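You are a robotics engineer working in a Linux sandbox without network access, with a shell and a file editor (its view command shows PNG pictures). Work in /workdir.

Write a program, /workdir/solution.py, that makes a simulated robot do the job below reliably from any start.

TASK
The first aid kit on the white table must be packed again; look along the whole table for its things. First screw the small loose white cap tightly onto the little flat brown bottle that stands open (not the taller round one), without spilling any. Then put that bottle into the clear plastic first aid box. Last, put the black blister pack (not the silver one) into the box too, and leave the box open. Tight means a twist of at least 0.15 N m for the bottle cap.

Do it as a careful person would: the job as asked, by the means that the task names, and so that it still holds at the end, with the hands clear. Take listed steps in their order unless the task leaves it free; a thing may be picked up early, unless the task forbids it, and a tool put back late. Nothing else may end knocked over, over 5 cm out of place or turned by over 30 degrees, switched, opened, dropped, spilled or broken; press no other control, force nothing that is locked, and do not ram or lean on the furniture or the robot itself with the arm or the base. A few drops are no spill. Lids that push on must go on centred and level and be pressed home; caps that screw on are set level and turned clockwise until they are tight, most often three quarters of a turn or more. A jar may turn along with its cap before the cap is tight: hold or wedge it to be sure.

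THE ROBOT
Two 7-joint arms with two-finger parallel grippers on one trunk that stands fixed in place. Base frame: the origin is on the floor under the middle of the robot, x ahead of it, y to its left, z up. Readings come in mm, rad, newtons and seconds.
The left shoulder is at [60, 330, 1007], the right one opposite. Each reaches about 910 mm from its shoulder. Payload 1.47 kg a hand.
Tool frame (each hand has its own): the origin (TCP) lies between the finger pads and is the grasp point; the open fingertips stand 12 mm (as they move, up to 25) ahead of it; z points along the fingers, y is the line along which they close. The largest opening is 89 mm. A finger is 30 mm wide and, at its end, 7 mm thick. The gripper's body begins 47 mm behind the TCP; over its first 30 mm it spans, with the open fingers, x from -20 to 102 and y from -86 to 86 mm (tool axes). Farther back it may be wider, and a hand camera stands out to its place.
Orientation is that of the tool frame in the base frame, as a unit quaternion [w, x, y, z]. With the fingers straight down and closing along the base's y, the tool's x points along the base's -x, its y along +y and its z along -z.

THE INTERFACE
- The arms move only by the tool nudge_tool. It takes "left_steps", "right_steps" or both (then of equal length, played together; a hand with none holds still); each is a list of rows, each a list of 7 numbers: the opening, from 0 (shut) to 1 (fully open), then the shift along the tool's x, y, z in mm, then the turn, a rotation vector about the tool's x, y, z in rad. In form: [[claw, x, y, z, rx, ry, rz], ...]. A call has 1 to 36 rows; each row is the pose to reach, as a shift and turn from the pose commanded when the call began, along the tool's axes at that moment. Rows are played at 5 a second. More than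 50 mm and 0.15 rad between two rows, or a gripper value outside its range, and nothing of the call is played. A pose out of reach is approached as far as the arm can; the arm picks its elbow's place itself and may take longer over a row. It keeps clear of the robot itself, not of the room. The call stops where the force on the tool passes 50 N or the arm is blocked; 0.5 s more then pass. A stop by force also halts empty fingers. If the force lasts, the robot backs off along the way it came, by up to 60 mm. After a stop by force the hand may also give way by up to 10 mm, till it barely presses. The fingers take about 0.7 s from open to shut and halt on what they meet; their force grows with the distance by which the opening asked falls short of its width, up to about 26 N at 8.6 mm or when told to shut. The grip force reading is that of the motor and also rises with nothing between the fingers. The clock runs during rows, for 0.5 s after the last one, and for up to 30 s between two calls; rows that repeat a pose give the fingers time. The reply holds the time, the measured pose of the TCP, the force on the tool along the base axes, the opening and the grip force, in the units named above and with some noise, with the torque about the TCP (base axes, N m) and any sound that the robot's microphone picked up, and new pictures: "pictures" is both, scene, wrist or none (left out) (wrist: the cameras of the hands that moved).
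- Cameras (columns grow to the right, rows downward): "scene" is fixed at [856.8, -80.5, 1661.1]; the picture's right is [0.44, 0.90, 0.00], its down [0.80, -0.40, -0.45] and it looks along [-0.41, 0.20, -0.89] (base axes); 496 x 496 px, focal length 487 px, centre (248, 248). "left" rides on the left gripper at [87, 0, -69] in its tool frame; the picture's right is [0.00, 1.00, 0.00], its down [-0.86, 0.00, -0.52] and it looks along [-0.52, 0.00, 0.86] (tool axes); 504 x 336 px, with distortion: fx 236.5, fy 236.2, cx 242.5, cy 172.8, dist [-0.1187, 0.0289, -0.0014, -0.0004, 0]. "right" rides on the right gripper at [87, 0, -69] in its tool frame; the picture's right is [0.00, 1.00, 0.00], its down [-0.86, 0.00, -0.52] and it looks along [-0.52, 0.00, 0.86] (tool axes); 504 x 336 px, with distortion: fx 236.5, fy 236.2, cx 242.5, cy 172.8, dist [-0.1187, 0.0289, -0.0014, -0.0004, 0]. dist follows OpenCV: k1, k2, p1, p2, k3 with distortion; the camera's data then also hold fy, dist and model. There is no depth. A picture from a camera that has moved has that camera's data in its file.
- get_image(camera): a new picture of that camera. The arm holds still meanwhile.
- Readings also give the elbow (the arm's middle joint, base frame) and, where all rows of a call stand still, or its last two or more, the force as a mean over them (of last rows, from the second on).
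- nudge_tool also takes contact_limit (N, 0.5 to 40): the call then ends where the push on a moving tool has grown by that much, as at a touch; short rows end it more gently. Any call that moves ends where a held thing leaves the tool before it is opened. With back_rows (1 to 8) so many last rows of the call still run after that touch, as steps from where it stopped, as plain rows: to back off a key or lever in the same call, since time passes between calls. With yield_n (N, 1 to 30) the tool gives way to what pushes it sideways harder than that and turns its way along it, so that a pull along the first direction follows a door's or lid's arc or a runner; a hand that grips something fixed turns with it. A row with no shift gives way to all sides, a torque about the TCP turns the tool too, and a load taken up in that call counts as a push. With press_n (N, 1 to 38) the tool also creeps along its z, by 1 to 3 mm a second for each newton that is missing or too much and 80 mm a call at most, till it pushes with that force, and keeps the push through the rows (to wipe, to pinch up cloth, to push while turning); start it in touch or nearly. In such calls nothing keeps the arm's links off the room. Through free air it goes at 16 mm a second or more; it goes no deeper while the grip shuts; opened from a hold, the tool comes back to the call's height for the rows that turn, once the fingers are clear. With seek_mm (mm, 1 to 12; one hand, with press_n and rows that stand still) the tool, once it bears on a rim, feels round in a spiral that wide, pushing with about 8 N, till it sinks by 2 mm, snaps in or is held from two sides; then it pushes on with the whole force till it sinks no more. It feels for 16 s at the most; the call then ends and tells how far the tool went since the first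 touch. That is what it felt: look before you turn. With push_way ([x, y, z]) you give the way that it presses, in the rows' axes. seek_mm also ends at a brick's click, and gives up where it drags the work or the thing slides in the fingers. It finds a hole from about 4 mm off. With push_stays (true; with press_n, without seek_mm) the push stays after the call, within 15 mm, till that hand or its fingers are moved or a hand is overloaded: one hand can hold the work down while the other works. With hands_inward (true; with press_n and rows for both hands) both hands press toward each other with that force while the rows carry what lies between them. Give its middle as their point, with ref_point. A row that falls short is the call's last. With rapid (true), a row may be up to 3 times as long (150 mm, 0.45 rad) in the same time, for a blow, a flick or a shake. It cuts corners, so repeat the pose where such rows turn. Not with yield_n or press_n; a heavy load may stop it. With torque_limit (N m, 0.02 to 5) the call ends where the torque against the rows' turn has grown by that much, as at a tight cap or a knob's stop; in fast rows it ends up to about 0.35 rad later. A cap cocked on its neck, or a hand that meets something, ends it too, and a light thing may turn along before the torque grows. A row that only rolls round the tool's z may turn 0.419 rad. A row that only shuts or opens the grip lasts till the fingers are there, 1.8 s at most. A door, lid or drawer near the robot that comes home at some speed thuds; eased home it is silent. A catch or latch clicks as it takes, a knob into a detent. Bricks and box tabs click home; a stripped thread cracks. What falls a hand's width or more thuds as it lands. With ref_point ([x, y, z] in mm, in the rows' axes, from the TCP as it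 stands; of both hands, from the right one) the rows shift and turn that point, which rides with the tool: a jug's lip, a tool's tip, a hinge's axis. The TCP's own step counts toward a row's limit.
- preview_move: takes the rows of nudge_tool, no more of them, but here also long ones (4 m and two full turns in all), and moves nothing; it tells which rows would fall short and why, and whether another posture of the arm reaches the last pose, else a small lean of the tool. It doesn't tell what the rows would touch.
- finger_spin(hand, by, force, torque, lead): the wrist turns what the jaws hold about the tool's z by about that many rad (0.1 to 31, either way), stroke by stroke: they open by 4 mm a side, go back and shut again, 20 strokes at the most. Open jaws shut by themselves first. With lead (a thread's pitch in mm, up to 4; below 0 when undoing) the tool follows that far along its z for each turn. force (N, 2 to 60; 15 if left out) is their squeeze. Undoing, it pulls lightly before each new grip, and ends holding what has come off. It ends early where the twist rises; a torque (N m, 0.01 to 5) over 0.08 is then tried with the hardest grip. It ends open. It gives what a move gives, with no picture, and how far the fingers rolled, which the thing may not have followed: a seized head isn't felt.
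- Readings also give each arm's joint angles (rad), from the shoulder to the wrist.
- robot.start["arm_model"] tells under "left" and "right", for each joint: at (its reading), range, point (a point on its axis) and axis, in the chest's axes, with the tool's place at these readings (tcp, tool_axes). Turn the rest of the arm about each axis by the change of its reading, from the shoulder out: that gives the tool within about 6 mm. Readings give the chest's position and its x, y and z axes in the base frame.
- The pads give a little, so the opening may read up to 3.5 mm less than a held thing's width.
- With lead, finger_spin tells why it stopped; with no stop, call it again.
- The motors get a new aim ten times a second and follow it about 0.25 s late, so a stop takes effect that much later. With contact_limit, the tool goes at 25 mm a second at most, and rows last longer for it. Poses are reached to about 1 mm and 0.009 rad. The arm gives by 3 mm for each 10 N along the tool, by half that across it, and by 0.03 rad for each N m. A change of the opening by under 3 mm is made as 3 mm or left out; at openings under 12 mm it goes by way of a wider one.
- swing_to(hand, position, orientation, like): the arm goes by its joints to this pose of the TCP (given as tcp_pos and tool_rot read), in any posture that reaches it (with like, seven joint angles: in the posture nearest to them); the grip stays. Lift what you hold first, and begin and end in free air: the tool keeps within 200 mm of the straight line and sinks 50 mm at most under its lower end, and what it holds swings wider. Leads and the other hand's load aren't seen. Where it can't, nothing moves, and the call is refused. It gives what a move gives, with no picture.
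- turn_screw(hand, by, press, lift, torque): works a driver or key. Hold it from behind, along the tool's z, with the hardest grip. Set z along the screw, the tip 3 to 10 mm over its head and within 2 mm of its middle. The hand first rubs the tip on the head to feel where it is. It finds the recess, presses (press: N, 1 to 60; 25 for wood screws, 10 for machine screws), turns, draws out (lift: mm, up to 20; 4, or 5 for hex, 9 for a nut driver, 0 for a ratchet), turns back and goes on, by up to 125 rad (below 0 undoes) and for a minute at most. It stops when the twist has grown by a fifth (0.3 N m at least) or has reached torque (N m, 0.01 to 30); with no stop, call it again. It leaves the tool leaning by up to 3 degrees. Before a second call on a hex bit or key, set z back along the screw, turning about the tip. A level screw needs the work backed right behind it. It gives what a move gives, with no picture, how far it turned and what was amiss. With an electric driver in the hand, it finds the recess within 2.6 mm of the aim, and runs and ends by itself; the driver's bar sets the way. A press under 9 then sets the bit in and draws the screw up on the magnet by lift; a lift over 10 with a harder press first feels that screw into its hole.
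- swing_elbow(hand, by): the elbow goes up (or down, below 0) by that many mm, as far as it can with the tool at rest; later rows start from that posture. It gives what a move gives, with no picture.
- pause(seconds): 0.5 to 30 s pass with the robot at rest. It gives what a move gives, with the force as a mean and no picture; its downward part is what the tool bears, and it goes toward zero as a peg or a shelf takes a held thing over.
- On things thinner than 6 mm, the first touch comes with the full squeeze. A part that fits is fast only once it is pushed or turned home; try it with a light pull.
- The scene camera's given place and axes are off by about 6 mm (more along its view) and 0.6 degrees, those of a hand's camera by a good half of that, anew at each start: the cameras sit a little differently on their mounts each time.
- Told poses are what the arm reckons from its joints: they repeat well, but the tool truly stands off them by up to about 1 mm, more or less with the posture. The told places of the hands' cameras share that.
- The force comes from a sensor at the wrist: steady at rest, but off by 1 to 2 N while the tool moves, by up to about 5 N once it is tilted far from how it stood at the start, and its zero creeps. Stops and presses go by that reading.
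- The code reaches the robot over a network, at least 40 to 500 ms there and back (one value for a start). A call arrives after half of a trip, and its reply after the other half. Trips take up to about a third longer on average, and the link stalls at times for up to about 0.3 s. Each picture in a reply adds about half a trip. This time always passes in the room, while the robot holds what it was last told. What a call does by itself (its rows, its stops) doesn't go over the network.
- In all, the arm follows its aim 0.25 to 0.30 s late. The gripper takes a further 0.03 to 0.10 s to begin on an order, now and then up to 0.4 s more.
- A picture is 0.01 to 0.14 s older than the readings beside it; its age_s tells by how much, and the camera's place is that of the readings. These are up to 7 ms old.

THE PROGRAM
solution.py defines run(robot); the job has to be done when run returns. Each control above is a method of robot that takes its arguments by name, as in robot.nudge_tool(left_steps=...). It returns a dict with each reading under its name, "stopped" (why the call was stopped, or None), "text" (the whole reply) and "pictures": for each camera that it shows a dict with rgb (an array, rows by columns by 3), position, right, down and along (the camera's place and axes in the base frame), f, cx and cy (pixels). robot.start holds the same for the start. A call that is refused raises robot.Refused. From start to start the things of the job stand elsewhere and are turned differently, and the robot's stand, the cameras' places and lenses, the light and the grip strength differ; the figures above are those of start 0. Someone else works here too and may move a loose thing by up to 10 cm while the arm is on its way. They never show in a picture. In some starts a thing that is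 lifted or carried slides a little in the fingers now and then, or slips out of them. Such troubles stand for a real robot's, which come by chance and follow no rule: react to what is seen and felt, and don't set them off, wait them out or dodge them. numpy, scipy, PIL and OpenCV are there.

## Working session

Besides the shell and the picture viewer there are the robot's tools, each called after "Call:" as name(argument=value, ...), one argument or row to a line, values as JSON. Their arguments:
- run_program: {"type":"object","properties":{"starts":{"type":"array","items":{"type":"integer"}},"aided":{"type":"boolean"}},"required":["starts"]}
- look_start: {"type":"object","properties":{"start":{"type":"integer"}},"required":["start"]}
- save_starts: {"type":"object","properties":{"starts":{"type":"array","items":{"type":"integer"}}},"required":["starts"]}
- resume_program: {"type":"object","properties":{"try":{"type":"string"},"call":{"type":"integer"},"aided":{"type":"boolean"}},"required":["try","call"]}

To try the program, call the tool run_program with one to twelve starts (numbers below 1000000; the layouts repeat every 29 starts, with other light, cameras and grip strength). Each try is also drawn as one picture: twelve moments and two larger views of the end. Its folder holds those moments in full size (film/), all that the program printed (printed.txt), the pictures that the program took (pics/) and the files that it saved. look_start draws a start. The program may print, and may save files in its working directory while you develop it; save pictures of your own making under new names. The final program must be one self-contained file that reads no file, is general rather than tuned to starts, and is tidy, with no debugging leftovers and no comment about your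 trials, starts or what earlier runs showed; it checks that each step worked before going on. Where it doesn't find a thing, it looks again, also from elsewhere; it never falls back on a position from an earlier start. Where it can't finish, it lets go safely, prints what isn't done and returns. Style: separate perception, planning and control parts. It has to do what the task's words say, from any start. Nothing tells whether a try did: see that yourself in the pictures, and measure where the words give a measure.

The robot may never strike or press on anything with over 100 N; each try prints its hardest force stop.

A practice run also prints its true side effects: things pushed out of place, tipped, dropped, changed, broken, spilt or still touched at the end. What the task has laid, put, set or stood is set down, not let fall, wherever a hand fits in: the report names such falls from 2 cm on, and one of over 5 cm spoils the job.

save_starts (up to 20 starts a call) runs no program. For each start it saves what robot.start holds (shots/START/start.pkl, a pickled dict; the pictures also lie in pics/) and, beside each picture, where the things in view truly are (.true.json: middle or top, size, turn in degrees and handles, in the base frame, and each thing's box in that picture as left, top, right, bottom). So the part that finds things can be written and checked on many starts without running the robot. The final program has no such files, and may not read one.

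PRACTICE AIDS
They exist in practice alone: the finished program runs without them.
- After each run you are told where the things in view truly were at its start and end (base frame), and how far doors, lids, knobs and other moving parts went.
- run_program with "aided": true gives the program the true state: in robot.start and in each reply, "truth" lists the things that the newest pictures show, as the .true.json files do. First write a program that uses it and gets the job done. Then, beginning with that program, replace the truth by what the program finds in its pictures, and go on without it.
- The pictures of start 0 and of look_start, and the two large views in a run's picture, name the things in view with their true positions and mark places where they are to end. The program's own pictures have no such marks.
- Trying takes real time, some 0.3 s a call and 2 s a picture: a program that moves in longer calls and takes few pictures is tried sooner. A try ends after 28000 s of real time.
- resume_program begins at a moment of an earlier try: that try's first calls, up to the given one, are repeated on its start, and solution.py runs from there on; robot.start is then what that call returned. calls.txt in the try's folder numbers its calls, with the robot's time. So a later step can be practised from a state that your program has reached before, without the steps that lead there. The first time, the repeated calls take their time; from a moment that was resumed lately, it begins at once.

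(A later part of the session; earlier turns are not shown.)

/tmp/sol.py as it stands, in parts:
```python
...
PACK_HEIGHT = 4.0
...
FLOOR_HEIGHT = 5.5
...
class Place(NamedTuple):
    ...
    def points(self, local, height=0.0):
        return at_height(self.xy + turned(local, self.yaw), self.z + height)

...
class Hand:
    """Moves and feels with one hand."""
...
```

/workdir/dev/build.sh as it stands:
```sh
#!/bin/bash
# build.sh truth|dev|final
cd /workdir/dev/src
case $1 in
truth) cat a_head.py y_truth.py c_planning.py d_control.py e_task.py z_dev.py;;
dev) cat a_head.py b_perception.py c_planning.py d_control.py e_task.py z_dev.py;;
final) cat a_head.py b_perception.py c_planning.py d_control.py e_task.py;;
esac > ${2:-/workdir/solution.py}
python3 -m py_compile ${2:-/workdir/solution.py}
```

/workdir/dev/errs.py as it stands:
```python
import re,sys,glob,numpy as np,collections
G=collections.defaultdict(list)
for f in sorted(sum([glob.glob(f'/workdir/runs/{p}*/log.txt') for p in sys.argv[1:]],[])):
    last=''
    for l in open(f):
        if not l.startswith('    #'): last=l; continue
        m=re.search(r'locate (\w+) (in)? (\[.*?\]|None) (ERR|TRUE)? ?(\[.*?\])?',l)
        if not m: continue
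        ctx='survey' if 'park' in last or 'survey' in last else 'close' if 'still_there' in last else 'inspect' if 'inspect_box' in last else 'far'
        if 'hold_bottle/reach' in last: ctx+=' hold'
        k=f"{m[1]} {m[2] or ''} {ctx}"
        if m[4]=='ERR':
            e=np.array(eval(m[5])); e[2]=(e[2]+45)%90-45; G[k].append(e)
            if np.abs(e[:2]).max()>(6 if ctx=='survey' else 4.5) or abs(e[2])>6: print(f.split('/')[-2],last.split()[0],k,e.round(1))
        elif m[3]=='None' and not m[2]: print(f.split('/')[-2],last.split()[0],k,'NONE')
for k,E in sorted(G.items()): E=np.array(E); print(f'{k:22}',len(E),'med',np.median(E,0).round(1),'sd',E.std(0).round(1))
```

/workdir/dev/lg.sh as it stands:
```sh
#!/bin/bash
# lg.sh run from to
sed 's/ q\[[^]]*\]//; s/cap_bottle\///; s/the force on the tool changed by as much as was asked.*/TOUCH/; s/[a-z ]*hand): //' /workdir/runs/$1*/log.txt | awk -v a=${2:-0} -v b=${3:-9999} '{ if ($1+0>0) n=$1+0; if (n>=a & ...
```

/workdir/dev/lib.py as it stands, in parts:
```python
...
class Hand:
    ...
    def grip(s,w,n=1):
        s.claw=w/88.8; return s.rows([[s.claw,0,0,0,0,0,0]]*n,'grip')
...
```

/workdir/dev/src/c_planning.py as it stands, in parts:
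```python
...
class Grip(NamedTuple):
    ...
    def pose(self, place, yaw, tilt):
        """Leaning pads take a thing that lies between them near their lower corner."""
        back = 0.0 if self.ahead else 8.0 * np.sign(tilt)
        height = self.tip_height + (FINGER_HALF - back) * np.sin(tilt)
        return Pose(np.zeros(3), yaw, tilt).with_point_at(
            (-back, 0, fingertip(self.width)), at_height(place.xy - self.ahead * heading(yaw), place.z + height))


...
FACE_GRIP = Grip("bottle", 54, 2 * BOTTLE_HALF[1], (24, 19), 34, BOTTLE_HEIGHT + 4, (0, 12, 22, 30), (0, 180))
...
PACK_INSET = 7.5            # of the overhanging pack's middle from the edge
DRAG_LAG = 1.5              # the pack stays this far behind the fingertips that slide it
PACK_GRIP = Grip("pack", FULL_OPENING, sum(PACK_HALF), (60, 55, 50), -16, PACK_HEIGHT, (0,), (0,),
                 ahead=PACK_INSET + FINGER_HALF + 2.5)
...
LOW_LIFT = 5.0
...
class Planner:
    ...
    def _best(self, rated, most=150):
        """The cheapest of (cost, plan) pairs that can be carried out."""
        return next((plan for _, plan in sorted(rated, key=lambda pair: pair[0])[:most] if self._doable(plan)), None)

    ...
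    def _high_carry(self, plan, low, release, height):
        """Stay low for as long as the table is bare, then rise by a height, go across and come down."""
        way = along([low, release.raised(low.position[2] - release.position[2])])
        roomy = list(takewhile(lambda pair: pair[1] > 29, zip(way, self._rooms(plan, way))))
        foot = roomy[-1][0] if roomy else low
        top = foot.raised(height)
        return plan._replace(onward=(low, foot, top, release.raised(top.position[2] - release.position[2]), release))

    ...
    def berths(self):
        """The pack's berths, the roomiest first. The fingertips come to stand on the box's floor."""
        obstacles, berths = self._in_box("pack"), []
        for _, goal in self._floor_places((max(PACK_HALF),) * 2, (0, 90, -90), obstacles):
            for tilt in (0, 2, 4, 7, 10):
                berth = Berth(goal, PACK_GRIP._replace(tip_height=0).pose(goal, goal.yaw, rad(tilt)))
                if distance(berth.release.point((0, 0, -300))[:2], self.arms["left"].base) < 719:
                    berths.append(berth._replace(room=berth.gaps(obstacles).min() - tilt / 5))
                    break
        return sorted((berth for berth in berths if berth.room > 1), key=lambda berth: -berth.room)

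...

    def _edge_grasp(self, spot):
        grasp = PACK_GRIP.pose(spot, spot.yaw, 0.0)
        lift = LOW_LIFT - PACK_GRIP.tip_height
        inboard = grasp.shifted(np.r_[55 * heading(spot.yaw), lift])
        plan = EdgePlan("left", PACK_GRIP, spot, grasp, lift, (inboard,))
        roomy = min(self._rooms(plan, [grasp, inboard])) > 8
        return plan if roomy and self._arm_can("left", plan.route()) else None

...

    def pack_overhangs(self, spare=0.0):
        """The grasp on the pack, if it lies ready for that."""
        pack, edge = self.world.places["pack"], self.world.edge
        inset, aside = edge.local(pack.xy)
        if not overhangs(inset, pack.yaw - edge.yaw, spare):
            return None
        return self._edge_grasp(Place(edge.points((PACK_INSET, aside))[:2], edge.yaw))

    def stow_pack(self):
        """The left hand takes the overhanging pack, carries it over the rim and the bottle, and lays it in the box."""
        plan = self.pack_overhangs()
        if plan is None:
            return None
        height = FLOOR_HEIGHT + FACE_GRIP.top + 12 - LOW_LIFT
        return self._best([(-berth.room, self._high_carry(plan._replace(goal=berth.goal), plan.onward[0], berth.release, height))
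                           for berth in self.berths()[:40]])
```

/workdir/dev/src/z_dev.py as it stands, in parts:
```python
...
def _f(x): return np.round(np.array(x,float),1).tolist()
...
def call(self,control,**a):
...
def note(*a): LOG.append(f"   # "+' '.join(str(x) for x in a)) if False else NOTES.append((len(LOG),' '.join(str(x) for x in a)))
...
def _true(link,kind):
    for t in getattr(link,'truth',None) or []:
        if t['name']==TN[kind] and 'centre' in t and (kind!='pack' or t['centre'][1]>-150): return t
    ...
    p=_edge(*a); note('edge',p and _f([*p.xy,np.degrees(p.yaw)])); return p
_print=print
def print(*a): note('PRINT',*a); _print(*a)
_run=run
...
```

```bash
cd /workdir/dev; python3 - <<'E'
p='src/c_planning.py'; s=open(p).read()
def rep(a,b):
    global s
    assert s.count(a)==1,(a,s.count(a)); s=s.replace(a,b)
rep("for tilt in (0, 2, 4, 7, 10):","for tilt in PACK_GRIP.tilts:")
rep("-16, PACK_HEIGHT, (0,), (0,),","-16, PACK_HEIGHT, (0, 5, 8, 12), (0,),")
rep("self.arms[\"left\"].base) < 719:","self.arms[\"left\"].base) < 704:")
rep("""    def _edge_grasp(self, spot):
        grasp = PACK_GRIP.pose(spot, spot.yaw, 0.0)
""","""    def _edge_grasp(self, spot, tilt=0.0):
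        grasp = PACK_GRIP.pose(spot, spot.yaw, tilt)
""")
rep("def pack_overhangs(self, spare=0.0):","def pack_overhangs(self, spare=0.0, tilt=0.0):")
rep("edge.points((PACK_INSET, aside))[:2], edge.yaw))","edge.points((PACK_INSET, aside))[:2], edge.yaw), tilt)")
a=s.index("        plan = self.pack_overhangs()\n        if plan is None:")
s=s[:a]+'''        berths, height = self.berths()[:40], FLOOR_HEIGHT + FACE_GRIP.top + 12 - LOW_LIFT
        # The hand leans at the grasp as it will at the release, so that the pack stays level.
        plans = {tilt: self.pack_overhangs(tilt=tilt) for tilt in {berth.release.tilt for berth in berths}}
        return self._best([(-berth.room, self._high_carry(plan._replace(goal=berth.goal), plan.onward[0], berth.release, height))
                           for berth in berths if (plan := plans[berth.release.tilt])])


'''
open(p,'w').write(s)
E
./build.sh final /tmp/sol.py; python3 plancheck.py 8 10 0 20| sed 's/W (.*| cap//; s/| T True.*| P/P/'; ./build.sh dev
```

```text
8 (786,211)  True | B l w28/44 y-60 t22>y1 n5 3s (38,-74) 4 P l w62/-16 y0 t5>y1 n5 (20,-2) 4 4s
10 (786,261)  True | B l w28/44 y-60 t22>y1 n5 3s (38,-74) 4 P l w62/-16 y0 t5>y1 n5 (23,-2) 4 4s
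0 (736,211)  True | B l w28/34 y-60 t12>y1 n5 3s (38,-74) 3 P l w62/-16 y0 t0>y1 n5 (20,-2) 4 5s
20 (736,261)  True | B l w28/34 y-60 t12>y1 n5 4s (38,-74) 3 P l w62/-16 y0 t0>y1 n5 (20,-2) 4 5s
```

Call:
run_program(
  starts=[10,11,12,13,14,15,16,17,18,19],
  aided=true,
)

```text
start 10: the program ran to its end; ended at 315 s after 161 calls; force stops 0; side effects: none; picture: runs/031_start10/film.png
truly, at the start (base frame, mm): antiseptic bottle middle [589.0, 45.0, 773.0], turned 63.0 degrees; first aid box middle [786.0, 261.0, 770.0], turned 1.0 degrees; blister pack middle [686.0, 478.0, 732.0], turned -67.0 degrees
truly, at the end (base frame, mm): antiseptic bottle middle [825.0, 187.0, 779.0], turned -179.0 degrees; first aid box middle [786.0, 261.0, 770.0], turned 1.0 degrees; blister pack middle [811.0, 263.0, 738.0], turned -88.0 degrees; rubber stamp middle [600.0, -475.0, 769.0], turned 80.0 degrees; contents list middle [635.0, -295.0, 731.0], its own corners [[588.0, -372.0, 730.0], [693.0, -365.0, 730.0], [682.0, -218.0, 730.0], [578.0, -225.0, 731.0]], 100% lying open; hand gel pump bottle middle [610.0, -565.0, 818.0], turned 100.0 degrees; inspection card middle [705.0, -435.0, 730.0], its own corners [[652.0, -478.0, 730.0], [762.0, -472.0, 730.0], [758.0, -392.0, 730.0], [648.0, -398.0, 730.0]], 100% lying open; gauze bandage middle [744.0, 267.0, 751.0]; surgical tape roll middle [739.0, 180.0, 757.0], turned 90.0 degrees; blister pack middle [745.0, -260.0, 732.0], turned 14.0 degrees; tweezer arm middle [757.0, -341.0, 735.0], turned to -0.0 degrees (shut 0.0, open 2.0); tweezers middle [750.0, -340.0, 732.0], turned 84.0 degrees; cotton wool roll middle [787.0, 338.0, 753.0]
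truly, parts that move: tweezer arm turns from 0 (shut) to 2 (open) degrees: -0 at the start, -0 to -0 on the way, -0 at the end; Monday lid turns from 0 (shut) to 125 (open) degrees: -0 at the start, -0 to -0 on the way, -0 at the end; Tuesday lid turns from 0 (shut) to 125 (open) degrees: -0 at the start, -0 to -0 on the way, -0 at the end; Wednesday lid turns from 0 (shut) to 125 (open) degrees: -0 at the start, -0 to -0 on the way, -0 at the end; Thursday lid turns from 0 (shut) to 125 (open) degrees: -0 at the start, -0 to -0 on the way, -0 at the end; Friday lid turns from 0 (shut) to 125 (open) degrees: -0 at the start, -0 to -0 on the way, -0 at the end; Saturday lid turns from 0 (shut) to 125 (open) degrees: -0 at the start, -0 to -0 on the way, -0 at the end
The cap is tight: 0.27 N m after 354 degrees.
The kit is packed.

start 11: the program ran to its end; ended at 294 s after 158 calls; force stops 0; side effects: none; picture: runs/031_start11/film.png
truly, at the start (base frame, mm): antiseptic bottle middle [546.0, 108.0, 773.0], turned 72.0 degrees; first aid box middle [736.0, 211.0, 770.0], turned 1.0 degrees; blister pack middle [582.0, 365.0, 732.0], turned 117.0 degrees; gauze bandage middle [694.0, 217.0, 751.0]; cotton wool roll middle [737.0, 288.0, 753.0]; bottle cap middle [610.0, -110.0, 737.0], turned 0.0 degrees; surgical tape roll middle [689.0, 130.0, 757.0], turned 90.0 degrees; first aid lid middle [736.0, 210.0, 736.0], turned -179.0 degrees
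truly, at the end (base frame, mm): antiseptic bottle middle [773.0, 137.0, 779.0], turned -179.0 degrees; first aid box middle [736.0, 211.0, 770.0], turned 1.0 degrees; blister pack middle [758.0, 212.0, 738.0], turned 92.0 degrees; contents list middle [585.0, -345.0, 731.0], its own corners [[538.0, -422.0, 730.0], [643.0, -415.0, 730.0], [632.0, -268.0, 730.0], [528.0, -275.0, 731.0]], 100% lying open; rubber stamp middle [550.0, -525.0, 769.0], turned 80.0 degrees; hand gel pump bottle middle [560.0, -615.0, 818.0], turned 100.0 degrees; blister pack middle [695.0, -310.0, 732.0], turned 14.0 degrees; gauze bandage middle [694.0, 217.0, 751.0]; cotton wool roll middle [737.0, 288.0, 753.0]; surgical tape roll middle [689.0, 130.0, 757.0], turned 90.0 degrees; first aid lid middle [736.0, 211.0, 736.0], turned -179.0 degrees; bottle cap middle [773.0, 137.0, 819.0], turned 63.0 degrees
truly, parts that move: tweezer arm turns from 0 (shut) to 2 (open) degrees: -0 at the start, -0 to -0 on the way, -0 at the end; Thursday lid turns from 0 (shut) to 125 (open) degrees: -0 at the start, -0 to -0 on the way, -0 at the end; Friday lid turns from 0 (shut) to 125 (open) degrees: -0 at the start, -0 to -0 on the way, -0 at the end; Saturday lid turns from 0 (shut) to 125 (open) degrees: -0 at the start, -0 to -0 on the way, -0 at the end; Sunday lid turns from 0 (shut) to 125 (open) degrees: -0 at the start, -0 to -0 on the way, -0 at the end; Monday lid turns from 0 (shut) to 125 (open) degrees: -0 at the start, -0 to -0 on the way, -0 at the end; Tuesday lid turns from 0 (shut) to 125 (open) degrees: -0 at the start, -0 to -0 on the way, -0 at the end; Wednesday lid turns from 0 (shut) to 125 (open) degrees: -0 at the start, -0 to -0 on the way, -0 at the end
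The cap is tight: 0.25 N m after 352 degrees.
The kit is packed.

start 12: the program ran to its end; ended at 295 s after 162 calls; force stops 0; side effects: none; picture: runs/031_start12/film.png
truly, at the start (base frame, mm): antiseptic bottle middle [518.0, 123.0, 773.0], turned 92.0 degrees; first aid box middle [636.0, 211.0, 770.0], turned 1.0 degrees; blister pack middle [455.0, 396.0, 732.0], turned 61.0 degrees; bottle cap middle [510.0, -110.0, 737.0], turned 0.0 degrees; crepe bandage middle [680.0, 48.0, 750.0]; surgical tape roll middle [589.0, 130.0, 757.0], turned 90.0 degrees; gauze bandage middle [594.0, 217.0, 751.0]; first aid lid middle [636.0, 210.0, 736.0], turned -179.0 degrees; blister pack middle [595.0, -310.0, 732.0], turned 14.0 degrees; Monday lid middle [672.0, -322.0, 754.0], turned to -0.0 degrees (shut 0.0, open 125.0); cotton wool roll middle [637.0, 288.0, 753.0]; Tuesday lid middle [698.0, -321.0, 754.0], turned to -0.0 degrees (shut 0.0, open 125.0); gauze swab middle [793.0, 136.0, 732.0], its own corners [[768.0, 93.0, 734.0], [836.0, 112.0, 731.0], [817.0, 179.0, 732.0], [750.0, 160.0, 732.0]], 100% lying open; Wednesday lid middle [724.0, -320.0, 754.0], turned to -0.0 degrees (shut 0.0, open 125.0); contents list middle [485.0, -345.0, 731.0], its own corners [[438.0, -422.0, 730.0], [543.0, -415.0, 730.0], [532.0, -268.0, 730.0], [428.0, -275.0, 731.0]], 100% lying open; plaster strip middle [768.0, 172.0, 731.0], its own corners [[725.0, 106.0, 731.0], [811.0, 106.0, 731.0], [811.0, 238.0, 731.0], [725.0, 238.0, 730.0]], 100% lying open
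truly, at the end (base frame, mm): antiseptic bottle middle [674.0, 137.0, 779.0], turned -179.0 degrees; first aid box middle [636.0, 211.0, 770.0], turned 1.0 degrees; blister pack middle [655.0, 209.0, 738.0], turned 90.0 degrees; contents list middle [485.0, -345.0, 731.0], its own corners [[438.0, -422.0, 730.0], [543.0, -415.0, 730.0], [532.0, -268.0, 730.0], [428.0, -275.0, 731.0]], 100% lying open; blister pack middle [595.0, -310.0, 732.0], turned 14.0 degrees; gauze bandage middle [594.0, 217.0, 751.0]; rubber stamp middle [450.0, -525.0, 769.0], turned 80.0 degrees; cotton wool roll middle [637.0, 288.0, 753.0]; tweezer arm middle [607.0, -391.0, 735.0], turned to -0.0 degrees (shut 0.0, open 2.0); inspection card middle [555.0, -485.0, 730.0], its own corners [[502.0, -528.0, 730.0], [612.0, -522.0, 730.0], [608.0, -442.0, 730.0], [498.0, -448.0, 730.0]], 100% lying open; surgical tape roll middle [589.0, 130.0, 757.0], turned 90.0 degrees; bottle cap middle [674.0, 137.0, 819.0], turned 97.0 degrees; hand gel pump bottle middle [460.0, -615.0, 818.0], turned 100.0 degrees; first aid lid middle [636.0, 210.0, 736.0], turned -179.0 degrees; medicine bottle middle [555.0, -590.0, 798.0], turned 80.0 degrees; wipe sachet middle [744.0, 307.0, 732.0]
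truly, parts that move: Monday lid turns from 0 (shut) to 125 (open) degrees: -0 at the start, -0 to -0 on the way, -0 at the end; Tuesday lid turns from 0 (shut) to 125 (open) degrees: -0 at the start, -0 to -0 on the way, -0 at the end; Wednesday lid turns from 0 (shut) to 125 (open) degrees: -0 at the start, -0 to -0 on the way, -0 at the end; tweezer arm turns from 0 (shut) to 2 (open) degrees: -0 at the start, -0 to -0 on the way, -0 at the end; Thursday lid turns from 0 (shut) to 125 (open) degrees: -0 at the start, -0 to -0 on the way, -0 at the end; Friday lid turns from 0 (shut) to 125 (open) degrees: -0 at the start, -0 to -0 on the way, -0 at the end; Saturday lid turns from 0 (shut) to 125 (open) degrees: -0 at the start, -0 to -0 on the way, -0 at the end; Sunday lid turns from 0 (shut) to 125 (open) degrees: -0 at the start, -0 to -0 on the way, -0 at the end
The cap is tight: 0.23 N m after 354 degrees.
The kit is packed.

start 13: the program ran to its end; ended at 435 s after 219 calls; force stops 0; side effects: none; picture: runs/031_start13/film.png
truly, at the start (base frame, mm): antiseptic bottle middle [634.0, -39.0, 773.0], turned -149.0 degrees; first aid box middle [736.0, 211.0, 770.0], turned 1.0 degrees; blister pack middle [572.0, 307.0, 732.0], turned 116.0 degrees; bottle cap middle [610.0, -110.0, 737.0], turned 0.0 degrees
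truly, at the end (base frame, mm): antiseptic bottle middle [780.0, 136.0, 779.0], turned -179.0 degrees; first aid box middle [738.0, 211.0, 770.0], turned 2.0 degrees; blister pack middle [764.0, 211.0, 738.0], turned 90.0 degrees; contents list middle [585.0, -345.0, 731.0], its own corners [[538.0, -422.0, 730.0], [643.0, -415.0, 730.0], [632.0, -268.0, 730.0], [528.0, -275.0, 731.0]], 100% lying open; rubber stamp middle [550.0, -525.0, 769.0], turned 80.0 degrees; hand gel pump bottle middle [560.0, -615.0, 818.0], turned 100.0 degrees; blister pack middle [695.0, -310.0, 732.0], turned 14.0 degrees; gauze bandage middle [696.0, 216.0, 751.0]; inspection card middle [655.0, -485.0, 730.0], its own corners [[602.0, -528.0, 730.0], [712.0, -522.0, 730.0], [708.0, -442.0, 730.0], [598.0, -448.0, 730.0]], 100% lying open; tweezer arm middle [707.0, -391.0, 735.0], turned to -0.0 degrees (shut 0.0, open 2.0); cotton wool roll middle [738.0, 287.0, 753.0]; tweezers middle [700.0, -390.0, 732.0], turned 84.0 degrees; surgical tape roll middle [693.0, 129.0, 757.0], turned 91.0 degrees; Monday lid middle [772.0, -322.0, 754.0], turned to -0.0 degrees (shut 0.0, open 125.0); first aid lid middle [736.0, 210.0, 736.0], turned -179.0 degrees; bottle cap middle [780.0, 136.0, 819.0], turned 60.0 degrees
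truly, parts that move: tweezer arm turns from 0 (shut) to 2 (open) degrees: -0 at the start, -0 to -0 on the way, -0 at the end; Monday lid turns from 0 (shut) to 125 (open) degrees: -0 at the start, -0 to -0 on the way, -0 at the end; Tuesday lid turns from 0 (shut) to 125 (open) degrees: -0 at the start, -0 to -0 on the way, -0 at the end; Wednesday lid turns from 0 (shut) to 125 (open) degrees: -0 at the start, -0 to -0 on the way, -0 at the end; Thursday lid turns from 0 (shut) to 125 (open) degrees: -0 at the start, -0 to -0 on the way, -0 at the end; Friday lid turns from 0 (shut) to 125 (open) degrees: -0 at the start, -0 to -0 on the way, -0 at the end; Saturday lid turns from 0 (shut) to 125 (open) degrees: -0 at the start, -0 to -0 on the way, -0 at the end; hand gel pump bottle pump slides from 0 (shut) to 13 (open) mm: -0 at the start, -0 to -0 on the way, -0 at the end
The cap is tight: 0.26 N m after 355 degrees.
Attempt 1: the black blister pack slipped out of the fingers.
The kit is packed.

start 14: the program ran to its end; ended at 337 s after 168 calls; force stops 0; side effects: none; picture: runs/031_start14/film.png
truly, at the start (base frame, mm): antiseptic bottle middle [738.0, -235.0, 773.0], turned 69.0 degrees; first aid box middle [786.0, 211.0, 770.0], turned 1.0 degrees; blister pack middle [607.0, 347.0, 732.0], turned 152.0 degrees; hand gel pump bottle pump middle [612.0, -625.0, 928.0], slid to -0.0 (shut 0.0, open 13.0); lid middle [610.0, -720.0, 940.0], turned 100.0 degrees; hand gel pump bottle middle [610.0, -615.0, 818.0], turned 100.0 degrees; water bottle middle [610.0, -720.0, 836.0], turned 100.0 degrees; rubber stamp middle [600.0, -525.0, 769.0], turned 80.0 degrees; lid middle [705.0, -590.0, 859.0], turned 80.0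 degrees; medicine bottle middle [705.0, -590.0, 798.0], turned 80.0 degrees
truly, at the end (base frame, mm): antiseptic bottle middle [829.0, 140.0, 779.0], turned -180.0 degrees; first aid box middle [787.0, 211.0, 770.0], turned 1.0 degrees; blister pack middle [809.0, 213.0, 738.0], turned -178.0 degrees; contents list middle [635.0, -345.0, 731.0], its own corners [[588.0, -422.0, 730.0], [693.0, -415.0, 730.0], [682.0, -268.0, 730.0], [578.0, -275.0, 731.0]], 100% lying open; hand gel pump bottle pump middle [612.0, -625.0, 928.0], slid to -0.0 (shut 0.0, open 13.0); rubber stamp middle [600.0, -525.0, 769.0], turned 80.0 degrees; hand gel pump bottle middle [610.0, -615.0, 818.0], turned 100.0 degrees; lid middle [705.0, -590.0, 859.0], turned 80.0 degrees; blister pack middle [745.0, -310.0, 732.0], turned 14.0 degrees; gauze bandage middle [746.0, 216.0, 751.0]; inspection card middle [705.0, -485.0, 730.0], its own corners [[652.0, -528.0, 730.0], [762.0, -522.0, 730.0], [758.0, -442.0, 730.0], [648.0, -448.0, 730.0]], 100% lying open; tweezer arm middle [757.0, -391.0, 735.0], turned to -0.0 degrees (shut 0.0, open 2.0); lid middle [610.0, -720.0, 940.0], turned 100.0 degrees; cotton wool roll middle [788.0, 287.0, 753.0]
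truly, parts that move: hand gel pump bottle pump slides from 0 (shut) to 13 (open) mm: -0 at the start, -0 to -0 on the way, -0 at the end; tweezer arm turns from 0 (shut) to 2 (open) degrees: -0 at the start, -0 to -0 on the way, -0 at the end; Monday lid turns from 0 (shut) to 125 (open) degrees: -0 at the start, -0 to -0 on the way, -0 at the end; Tuesday lid turns from 0 (shut) to 125 (open) degrees: -0 at the start, -0 to -0 on the way, -0 at the end; Wednesday lid turns from 0 (shut) to 125 (open) degrees: -0 at the start, -0 to -0 on the way, -0 at the end; Thursday lid turns from 0 (shut) to 125 (open) degrees: -0 at the start, -0 to -0 on the way, -0 at the end; Friday lid turns from 0 (shut) to 125 (open) degrees: -0 at the start, -0 to -0 on the way, -0 at the end; Saturday lid turns from 0 (shut) to 125 (open) degrees: -0 at the start, -0 to -0 on the way, -0 at the end
The cap is tight: 0.24 N m after 353 degrees.
The kit is packed.

start 15: the program ran to its end; ended at 347 s after 160 calls; force stops 0; side effects: none; picture: runs/031_start15/film.png
truly, at the start (base frame, mm): antiseptic bottle middle [595.0, 226.0, 773.0], turned -52.0 degrees; first aid box middle [736.0, 211.0, 770.0], turned 1.0 degrees; blister pack middle [556.0, 392.0, 732.0], turned -113.0 degrees; bottle cap middle [610.0, -110.0, 737.0], turned 0.0 degrees; cotton wool roll middle [737.0, 288.0, 753.0]; gauze bandage middle [694.0, 217.0, 751.0]
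truly, at the end (base frame, mm): antiseptic bottle middle [777.0, 137.0, 779.0], turned 1.0 degrees; first aid box middle [736.0, 211.0, 770.0], turned 1.0 degrees; blister pack middle [761.0, 209.0, 738.0], turned -90.0 degrees; contents list middle [585.0, -345.0, 731.0], its own corners [[538.0, -422.0, 730.0], [643.0, -415.0, 730.0], [632.0, -268.0, 730.0], [528.0, -275.0, 731.0]], 100% lying open; rubber stamp middle [550.0, -525.0, 769.0], turned 80.0 degrees; hand gel pump bottle middle [560.0, -615.0, 818.0], turned 100.0 degrees; blister pack middle [695.0, -310.0, 732.0], turned 14.0 degrees; gauze bandage middle [694.0, 217.0, 751.0]; cotton wool roll middle [737.0, 288.0, 753.0]; surgical tape roll middle [689.0, 130.0, 757.0], turned 90.0 degrees; first aid lid middle [736.0, 210.0, 736.0], turned -179.0 degrees; bottle cap middle [777.0, 137.0, 819.0], turned 64.0 degrees
truly, parts that move: tweezer arm turns from 0 (shut) to 2 (open) degrees: -0 at the start, -0 to -0 on the way, -0 at the end; Monday lid turns from 0 (shut) to 125 (open) degrees: -0 at the start, -0 to -0 on the way, -0 at the end; Tuesday lid turns from 0 (shut) to 125 (open) degrees: -0 at the start, -0 to -0 on the way, -0 at the end; Wednesday lid turns from 0 (shut) to 125 (open) degrees: -0 at the start, -0 to -0 on the way, -0 at the end; Thursday lid turns from 0 (shut) to 125 (open) degrees: -0 at the start, -0 to -0 on the way, -0 at the end; Friday lid turns from 0 (shut) to 125 (open) degrees: -0 at the start, -0 to -0 on the way, -0 at the end; Saturday lid turns from 0 (shut) to 125 (open) degrees: -0 at the start, -0 to -0 on the way, -0 at the end; hand gel pump bottle pump slides from 0 (shut) to 13 (open) mm: -0 at the start, -0 to -0 on the way, -0 at the end
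The cap is tight: 0.24 N m after 352 degrees.
The kit is packed.

start 16: the program ran to its end; ended at 354 s after 167 calls; force stops 0; side effects: none; picture: runs/031_start16/film.png
truly, at the start (base frame, mm): antiseptic bottle middle [749.0, 31.0, 773.0], turned 121.0 degrees; first aid box middle [786.0, 211.0, 770.0], turned 1.0 degrees; blister pack middle [623.0, 302.0, 732.0], turned 176.0 degrees; gauze bandage middle [744.0, 217.0, 751.0]; surgical tape roll middle [739.0, 130.0, 757.0], turned 90.0 degrees
truly, at the end (base frame, mm): antiseptic bottle middle [826.0, 136.0, 779.0], turned -179.0 degrees; first aid box middle [786.0, 211.0, 770.0], turned 1.0 degrees; blister pack middle [807.0, 214.0, 738.0], turned -179.0 degrees; contents list middle [635.0, -345.0, 731.0], its own corners [[588.0, -422.0, 730.0], [693.0, -415.0, 730.0], [682.0, -268.0, 730.0], [578.0, -275.0, 731.0]], 100% lying open; hand gel pump bottle pump middle [612.0, -625.0, 928.0], slid to -0.0 (shut 0.0, open 13.0); rubber stamp middle [600.0, -525.0, 769.0], turned 80.0 degrees; hand gel pump bottle middle [610.0, -615.0, 818.0], turned 100.0 degrees; lid middle [705.0, -590.0, 859.0], turned 80.0 degrees; gauze bandage middle [744.0, 217.0, 751.0]; blister pack middle [745.0, -310.0, 732.0], turned 14.0 degrees; inspection card middle [705.0, -485.0, 730.0], its own corners [[652.0, -528.0, 730.0], [762.0, -522.0, 730.0], [758.0, -442.0, 730.0], [648.0, -448.0, 730.0]], 100% lying open; tweezer arm middle [757.0, -391.0, 735.0], turned to -0.0 degrees (shut 0.0, open 2.0); lid middle [610.0, -720.0, 940.0], turned 100.0 degrees; tweezers middle [750.0, -390.0, 732.0], turned 84.0 degrees; cotton wool roll middle [787.0, 288.0, 753.0]; surgical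 tape roll middle [739.0, 130.0, 757.0], turned 90.0 degrees
truly, parts that move: hand gel pump bottle pump slides from 0 (shut) to 13 (open) mm: -0 at the start, -0 to -0 on the way, -0 at the end; tweezer arm turns from 0 (shut) to 2 (open) degrees: -0 at the start, -0 to -0 on the way, -0 at the end; Monday lid turns from 0 (shut) to 125 (open) degrees: -0 at the start, -0 to -0 on the way, -0 at the end; Tuesday lid turns from 0 (shut) to 125 (open) degrees: -0 at the start, -0 to -0 on the way, -0 at the end; Wednesday lid turns from 0 (shut) to 125 (open) degrees: -0 at the start, -0 to -0 on the way, -0 at the end; Thursday lid turns from 0 (shut) to 125 (open) degrees: -0 at the start, -0 to -0 on the way, -0 at the end; Friday lid turns from 0 (shut) to 125 (open) degrees: -0 at the start, -0 to -0 on the way, -0 at the end
The cap is tight: 0.28 N m after 357 degrees.
The kit is packed.

start 17: the program ran to its end; ended at 320 s after 161 calls; force stops 0; side effects: none; picture: runs/031_start17/film.png
truly, at the start (base frame, mm): antiseptic bottle middle [624.0, 152.0, 773.0], turned -146.0 degrees; first aid box middle [786.0, 211.0, 770.0], turned 1.0 degrees; blister pack middle [617.0, 334.0, 732.0], turned 137.0 degrees; bottle cap middle [660.0, -110.0, 737.0], turned 0.0 degrees
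truly, at the end (base frame, mm): antiseptic bottle middle [826.0, 136.0, 779.0], turned 1.0 degrees; first aid box middle [786.0, 211.0, 770.0], turned 1.0 degrees; blister pack middle [810.0, 214.0, 738.0], turned 178.0 degrees; contents list middle [635.0, -345.0, 731.0], its own corners [[588.0, -422.0, 730.0], [693.0, -415.0, 730.0], [682.0, -268.0, 730.0], [578.0, -275.0, 731.0]], 100% lying open; rubber stamp middle [600.0, -525.0, 769.0], turned 80.0 degrees; gauze bandage middle [744.0, 217.0, 751.0]; blister pack middle [745.0, -310.0, 732.0], turned 14.0 degrees; inspection card middle [705.0, -485.0, 730.0], its own corners [[652.0, -528.0, 730.0], [762.0, -522.0, 730.0], [758.0, -442.0, 730.0], [648.0, -448.0, 730.0]], 100% lying open; tweezer arm middle [757.0, -391.0, 735.0], turned to -0.0 degrees (shut 0.0, open 2.0); tweezers middle [750.0, -390.0, 732.0], turned 84.0 degrees; cotton wool roll middle [787.0, 287.0, 753.0]; surgical tape roll middle [739.0, 130.0, 757.0], turned 90.0 degrees
truly, parts that move: tweezer arm turns from 0 (shut) to 2 (open) degrees: -0 at the start, -0 to -0 on the way, -0 at the end; Monday lid turns from 0 (shut) to 125 (open) degrees: -0 at the start, -0 to -0 on the way, -0 at the end; Tuesday lid turns from 0 (shut) to 125 (open) degrees: -0 at the start, -0 to -0 on the way, -0 at the end; Wednesday lid turns from 0 (shut) to 125 (open) degrees: -0 at the start, -0 to -0 on the way, -0 at the end; Thursday lid turns from 0 (shut) to 125 (open) degrees: -0 at the start, -0 to -0 on the way, -0 at the end; Friday lid turns from 0 (shut) to 125 (open) degrees: -0 at the start, -0 to -0 on the way, -0 at the end
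The cap is tight: 0.27 N m after 355 degrees.
The kit is packed.

start 18: the program ran to its end; ended at 362 s after 161 calls; force stops 0; side effects: none; picture: runs/031_start18/film.png
truly, at the start (base frame, mm): antiseptic bottle middle [535.0, 202.0, 773.0], turned -142.0 degrees; first aid box middle [686.0, 211.0, 770.0], turned 1.0 degrees; blister pack middle [488.0, 377.0, 732.0], turned -151.0 degrees; bottle cap middle [560.0, -110.0, 737.0], turned 0.0 degrees; surgical tape roll middle [639.0, 130.0, 757.0], turned 90.0 degrees
truly, at the end (base frame, mm): antiseptic bottle middle [726.0, 137.0, 779.0], turned 1.0 degrees; first aid box middle [686.0, 211.0, 770.0], turned 1.0 degrees; blister pack middle [706.0, 212.0, 738.0], turned -179.0 degrees; contents list middle [535.0, -345.0, 731.0], its own corners [[488.0, -422.0, 730.0], [593.0, -415.0, 730.0], [582.0, -268.0, 730.0], [478.0, -275.0, 731.0]], 100% lying open; rubber stamp middle [500.0, -525.0, 769.0], turned 80.0 degrees; blister pack middle [645.0, -310.0, 732.0], turned 14.0 degrees; gauze bandage middle [644.0, 217.0, 751.0]; cotton wool roll middle [687.0, 288.0, 753.0]; hand gel pump bottle middle [510.0, -615.0, 818.0], turned 100.0 degrees; inspection card middle [605.0, -485.0, 730.0], its own corners [[552.0, -528.0, 730.0], [662.0, -522.0, 730.0], [658.0, -442.0, 730.0], [548.0, -448.0, 730.0]], 100% lying open; surgical tape roll middle [639.0, 130.0, 757.0], turned 90.0 degrees; first aid lid middle [686.0, 210.0, 736.0], turned -179.0 degrees; bottle cap middle [726.0, 137.0, 819.0], turned 76.0 degrees
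truly, parts that move: tweezer arm turns from 0 (shut) to 2 (open) degrees: -0 at the start, -0 to -0 on the way, -0 at the end; Monday lid turns from 0 (shut) to 125 (open) degrees: -0 at the start, -0 to -0 on the way, -0 at the end; Tuesday lid turns from 0 (shut) to 125 (open) degrees: -0 at the start, -0 to -0 on the way, -0 at the end; Wednesday lid turns from 0 (shut) to 125 (open) degrees: -0 at the start, -0 to -0 on the way, -0 at the end; Sunday lid turns from 0 (shut) to 125 (open) degrees: -0 at the start, -0 to -0 on the way, -0 at the end; Thursday lid turns from 0 (shut) to 125 (open) degrees: -0 at the start, -0 to -0 on the way, -0 at the end; Friday lid turns from 0 (shut) to 125 (open) degrees: -0 at the start, -0 to -0 on the way, -0 at the end; Saturday lid turns from 0 (shut) to 125 (open) degrees: -0 at the start, -0 to -0 on the way, -0 at the end
The cap is tight: 0.26 N m after 356 degrees.
The kit is packed.

start 19: the program ran to its end; ended at 302 s after 161 calls; force stops 0; side effects: none; picture: runs/031_start19/film.png
truly, at the start (base frame, mm): antiseptic bottle middle [726.0, -223.0, 773.0], turned 144.0 degrees; first aid box middle [736.0, 211.0, 770.0], turned 1.0 degrees; blister pack middle [578.0, 331.0, 732.0], turned -171.0 degrees; contents list middle [585.0, -345.0, 731.0], its own corners [[538.0, -422.0, 730.0], [643.0, -415.0, 730.0], [632.0, -268.0, 730.0], [528.0, -275.0, 731.0]], 100% lying open; bottle cap middle [610.0, -110.0, 737.0], turned 0.0 degrees; surgical tape roll middle [689.0, 130.0, 757.0], turned 90.0 degrees; gauze bandage middle [694.0, 217.0, 751.0]; first aid lid middle [736.0, 210.0, 736.0], turned -179.0 degrees; cotton wool roll middle [737.0, 288.0, 753.0]; blister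 pack middle [695.0, -310.0, 732.0], turned 14.0 degrees; rubber stamp middle [550.0, -525.0, 769.0], turned 80.0 degrees
truly, at the end (base frame, mm): antiseptic bottle middle [777.0, 137.0, 779.0], turned -180.0 degrees; first aid box middle [736.0, 211.0, 770.0], turned 1.0 degrees; blister pack middle [761.0, 211.0, 738.0], turned -179.0 degrees; contents list middle [585.0, -345.0, 731.0], its own corners [[538.0, -422.0, 730.0], [643.0, -415.0, 730.0], [632.0, -268.0, 730.0], [528.0, -275.0, 731.0]], 100% lying open; rubber stamp middle [550.0, -525.0, 769.0], turned 80.0 degrees; lid middle [655.0, -590.0, 859.0], turned 80.0 degrees; hand gel pump bottle middle [560.0, -615.0, 818.0], turned 100.0 degrees; blister pack middle [695.0, -310.0, 732.0], turned 14.0 degrees; gauze bandage middle [694.0, 217.0, 751.0]; inspection card middle [655.0, -485.0, 730.0], its own corners [[602.0, -528.0, 730.0], [712.0, -522.0, 730.0], [708.0, -442.0, 730.0], [598.0, -448.0, 730.0]], 100% lying open; tweezer arm middle [707.0, -391.0, 735.0], turned to -0.0 degrees (shut 0.0, open 2.0); cotton wool roll middle [737.0, 288.0, 753.0]; tweezers middle [700.0, -390.0, 732.0], turned 84.0 degrees; surgical tape roll middle [689.0, 130.0, 757.0], turned 90.0 degrees; medicine bottle middle [655.0, -590.0, 798.0], turned 80.0 degrees; Monday lid middle [772.0, -322.0, 754.0], turned to -0.0 degrees (shut 0.0, open 125.0)
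truly, parts that move: tweezer arm turns from 0 (shut) to 2 (open) degrees: -0 at the start, -0 to -0 on the way, -0 at the end; Monday lid turns from 0 (shut) to 125 (open) degrees: -0 at the start, -0 to -0 on the way, -0 at the end; Tuesday lid turns from 0 (shut) to 125 (open) degrees: -0 at the start, -0 to -0 on the way, -0 at the end; Wednesday lid turns from 0 (shut) to 125 (open) degrees: -0 at the start, -0 to -0 on the way, -0 at the end; Thursday lid turns from 0 (shut) to 125 (open) degrees: -0 at the start, -0 to -0 on the way, -0 at the end; Friday lid turns from 0 (shut) to 125 (open) degrees: -0 at the start, -0 to -0 on the way, -0 at the end; Saturday lid turns from 0 (shut) to 125 (open) degrees: -0 at the start, -0 to -0 on the way, -0 at the end; Sunday lid turns from 0 (shut) to 125 (open) degrees: -0 at the start, -0 to -0 on the way, -0 at the end
The cap is tight: 0.25 N m after 352 degrees.
The kit is packed.
```

```bash
cd /workdir/dev; python3 errs.py 031; n=$(grep -B1 'Attempt' /workdir/runs/031_start13/log.txt | head -1 | cut -d' ' -f1); ./lg.sh 031_start13 $((n-7)) $((n+22)) 150 | sed 's/persist\/stow_pack\///' | grep -v 'survey/\|park'
```

```text
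031_start11 35 bottle  close hold [ 3.5 -5.3  2.6]
031_start18 125 pack  close [0.3 4.9 0.1]
bottle  close          20 med [ 0.1 -0.4  0.2] sd [0.5 1.1 1.2]
bottle  close hold     10 med [ 0.8 -2.   1.6] sd [1.3 2.3 1. ]
bottle  far            20 med [-0.1 -0.6 -0.1] sd [0.7 1.1 1.2]
bottle  far hold       10 med [-0.  -2.   1.1] sd [1.4 2.3 0.9]
bottle  survey         10 med [ 0.2 -0.2  0. ] sd [0.5 0.7 2. ]
bottle in inspect      32 med [ 0.5 -0.4 -1.2] sd [0.6 0.9 0.6]
box  inspect           42 med [-0.2 -0.6 -0.2] sd [0.8 0.9 0.3]
box  survey            11 med [ 0.2 -0.6 -0.2] sd [0.9 0.9 0.4]
cap  close             10 med [ 0.6 -0.2  0. ] sd [0.4 0.3 0. ]
cap  far               10 med [ 0.6 -0.2  0. ] sd [0.4 0.3 0. ]
cap  survey            10 med [0.6 0.  0. ] sd [1.  1.5 0. ]
pack  close            23 med [-0.7 -0.8 -0.1] sd [1.1 2.5 0.3]
pack  far              35 med [-0.6 -0.1  0. ] sd [0.6 0.8 0.3]
pack  survey           11 med [ 0.4  0.3 -0.2] sd [0.7 1.  0.3]
pack in inspect        10 med [ 1.4 -0.3 -0.1] sd [0.7 1.  0.3]
152 315.1 l transfer/close_on/grasp/move [483.9,382.2,733.9] y0 t0 F[-0.2,0.0,0.4] Tz0.0 w88.8/0.1 e331  
153 316.7 l transfer/close_on/grasp/set_fingers [484.9,382.6,735.2] y-0 t-0 F[-0.1,0.1,0.1] Tz0.0 w69.9/0.0 e331  
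154 318.4 l transfer/close_on/grasp/set_fingers [484.5,382.1,735.1] y0 t0 F[-0.4,0.2,2.6] Tz0.0 w63.9/16.0 e330  
155 319.9 l transfer/carry/carry [483.4,383.4,755.3] y-0 t-0 F[-0.1,-0.5,-0.2] Tz-0.01 w63.9/15.4 e332  
156 322.2 l transfer/carry/carry [539.3,383.3,754.8] y0 t-0 F[-0.1,-0.2,-0.2] Tz0.0 w63.9/15.2 e330  
157 323.5 l transfer/carry/carry [551.0,372.8,755.7] y-0 t0 F[0.2,0.1,0.0] Tz0.0 w63.9/15.4 e326  
158 325.2 l transfer/carry/carry [549.9,374.6,826.9] y-0 t0 F[0.0,0.1,0.1] Tz-0.01 w59.1/0.0 e329the held thing left the tool; the c
159 326.9 l transfer/carry/carry/set_fingers [549.8,374.6,826.4] y-0 t-0 F[0.0,0.1,0.1] Tz-0.01 w59.1/0.1 e329  
    # PRINT Attempt 1: the black blister pack slipped out of the fingers.
160 328.5 l persist/let_go/set_fingers [549.8,374.6,826.4] y-0 t-0 F[0.0,-0.1,0.2] Tz-0.01 w81.2/0.1 e329  
    # locate box  [736.5, 209.8, 0.9] ERR [-1.5, -1.2, -1.1] 0.8s
    # locate pack  [575.7, 375.7, 94.1] ERR [0.7, -0.3, 0.1] 1.7s
180 359.0 l slide_pack_to_edge/reach/travel/swing [584.2,304.9,980.3] y4 t-0 F[-0.4,-0.3,0.4] Tz0.0 w88.8/0.0 e326  
181 360.6 l slide_pack_to_edge/reach/travel/move [582.7,377.2,879.4] y4 t0 F[0.0,0.0,0.1] Tz0.0 w23.9/0.1 e339  
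```

```bash
cd /workdir/dev; cat > slides.py <<'E'
import re,sys,glob
for f in sorted(sum([glob.glob(f'/workdir/runs/{p}*/log.txt') for p in sys.argv[1:]],[])):
    out=[];z0=None
    for l in open(f):
        m=re.match(r'(\d+) \S+ (\w) (\S+) \[(.*?)\]',l)
        if not m: continue
        z=float(m[4].split(',')[2]); tag=m[3]
        if tag.endswith('grasp/set_fingers'): z0=z
        if tag.endswith('set_down/set_fingers'): out.append(('P' if 'pack' in tag else 'B' if 'stow' in tag else 'b')+'%.0f'%(z-z0-(21.5 if 'pack' in tag else 5.5 if 'stow' in tag else 0)))
        if 'left the tool' in l: out.append('OUT@'+m[1])
    print(f.split('/')[-2].replace('start',''),*out,end=' | ')
E
python3 slides.py 028 029 03
```

```text
028_2 b0 B4 P3 | 028_21 b4 B8 | 028_5 b5 B0 P3 | 028_9 b-0 B1 P1 | 029_2 b4 B0 P2 | 029_9 b-0 b0 B0 P1 | 030_0 b0 B0 P3 | 030_1 b3 B6 P1 | 030_3 b2 B7 P1 | 030_4 b0 B0 P2 | 030_5 b0 B0 P2 | 030_6 b0 B1 P1 | 030_7 b5 B10 P2 | 030_8 b0 B1 P4 | 031_10 b0 B1 P-1 | 031_11 b0 B0 P-0 | 031_12 b-0 B9 P0 | 031_13 b1 B12 OUT@158 P1 | 031_14 b6 B12 P2 | 031_15 b0 B0 P1 | 031_16 b6 B2 P-0 | 031_17 b-0 B1 P2 | 031_18 b-0 B0 P1 | 031_19 b5 B4 P1 | 
```

```bash
cd /workdir/dev; python3 - <<'E'
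p='src/z_dev.py'; s=open(p).read()
s=s.replace("_print=print\n","""_carry=Hand.carry
def carry(self,pose,grip,step):
    ok=_carry(self,pose,grip,step)
    if ok and self.link.readings.get('truth') is not None and grip.kind!='cap':
        self.link.call('get_image',camera=self.side); t=_true(self.link,grip.kind)
        if t: note('held',grip.kind,_f((np.array(t['centre'])-self.pose.position)@self.axes),t.get('tilt'))
    return ok
Hand.carry=carry
_print=print
""")
open(p,'w').write(s)
E
./build.sh dev
```

```text
(no output)
```

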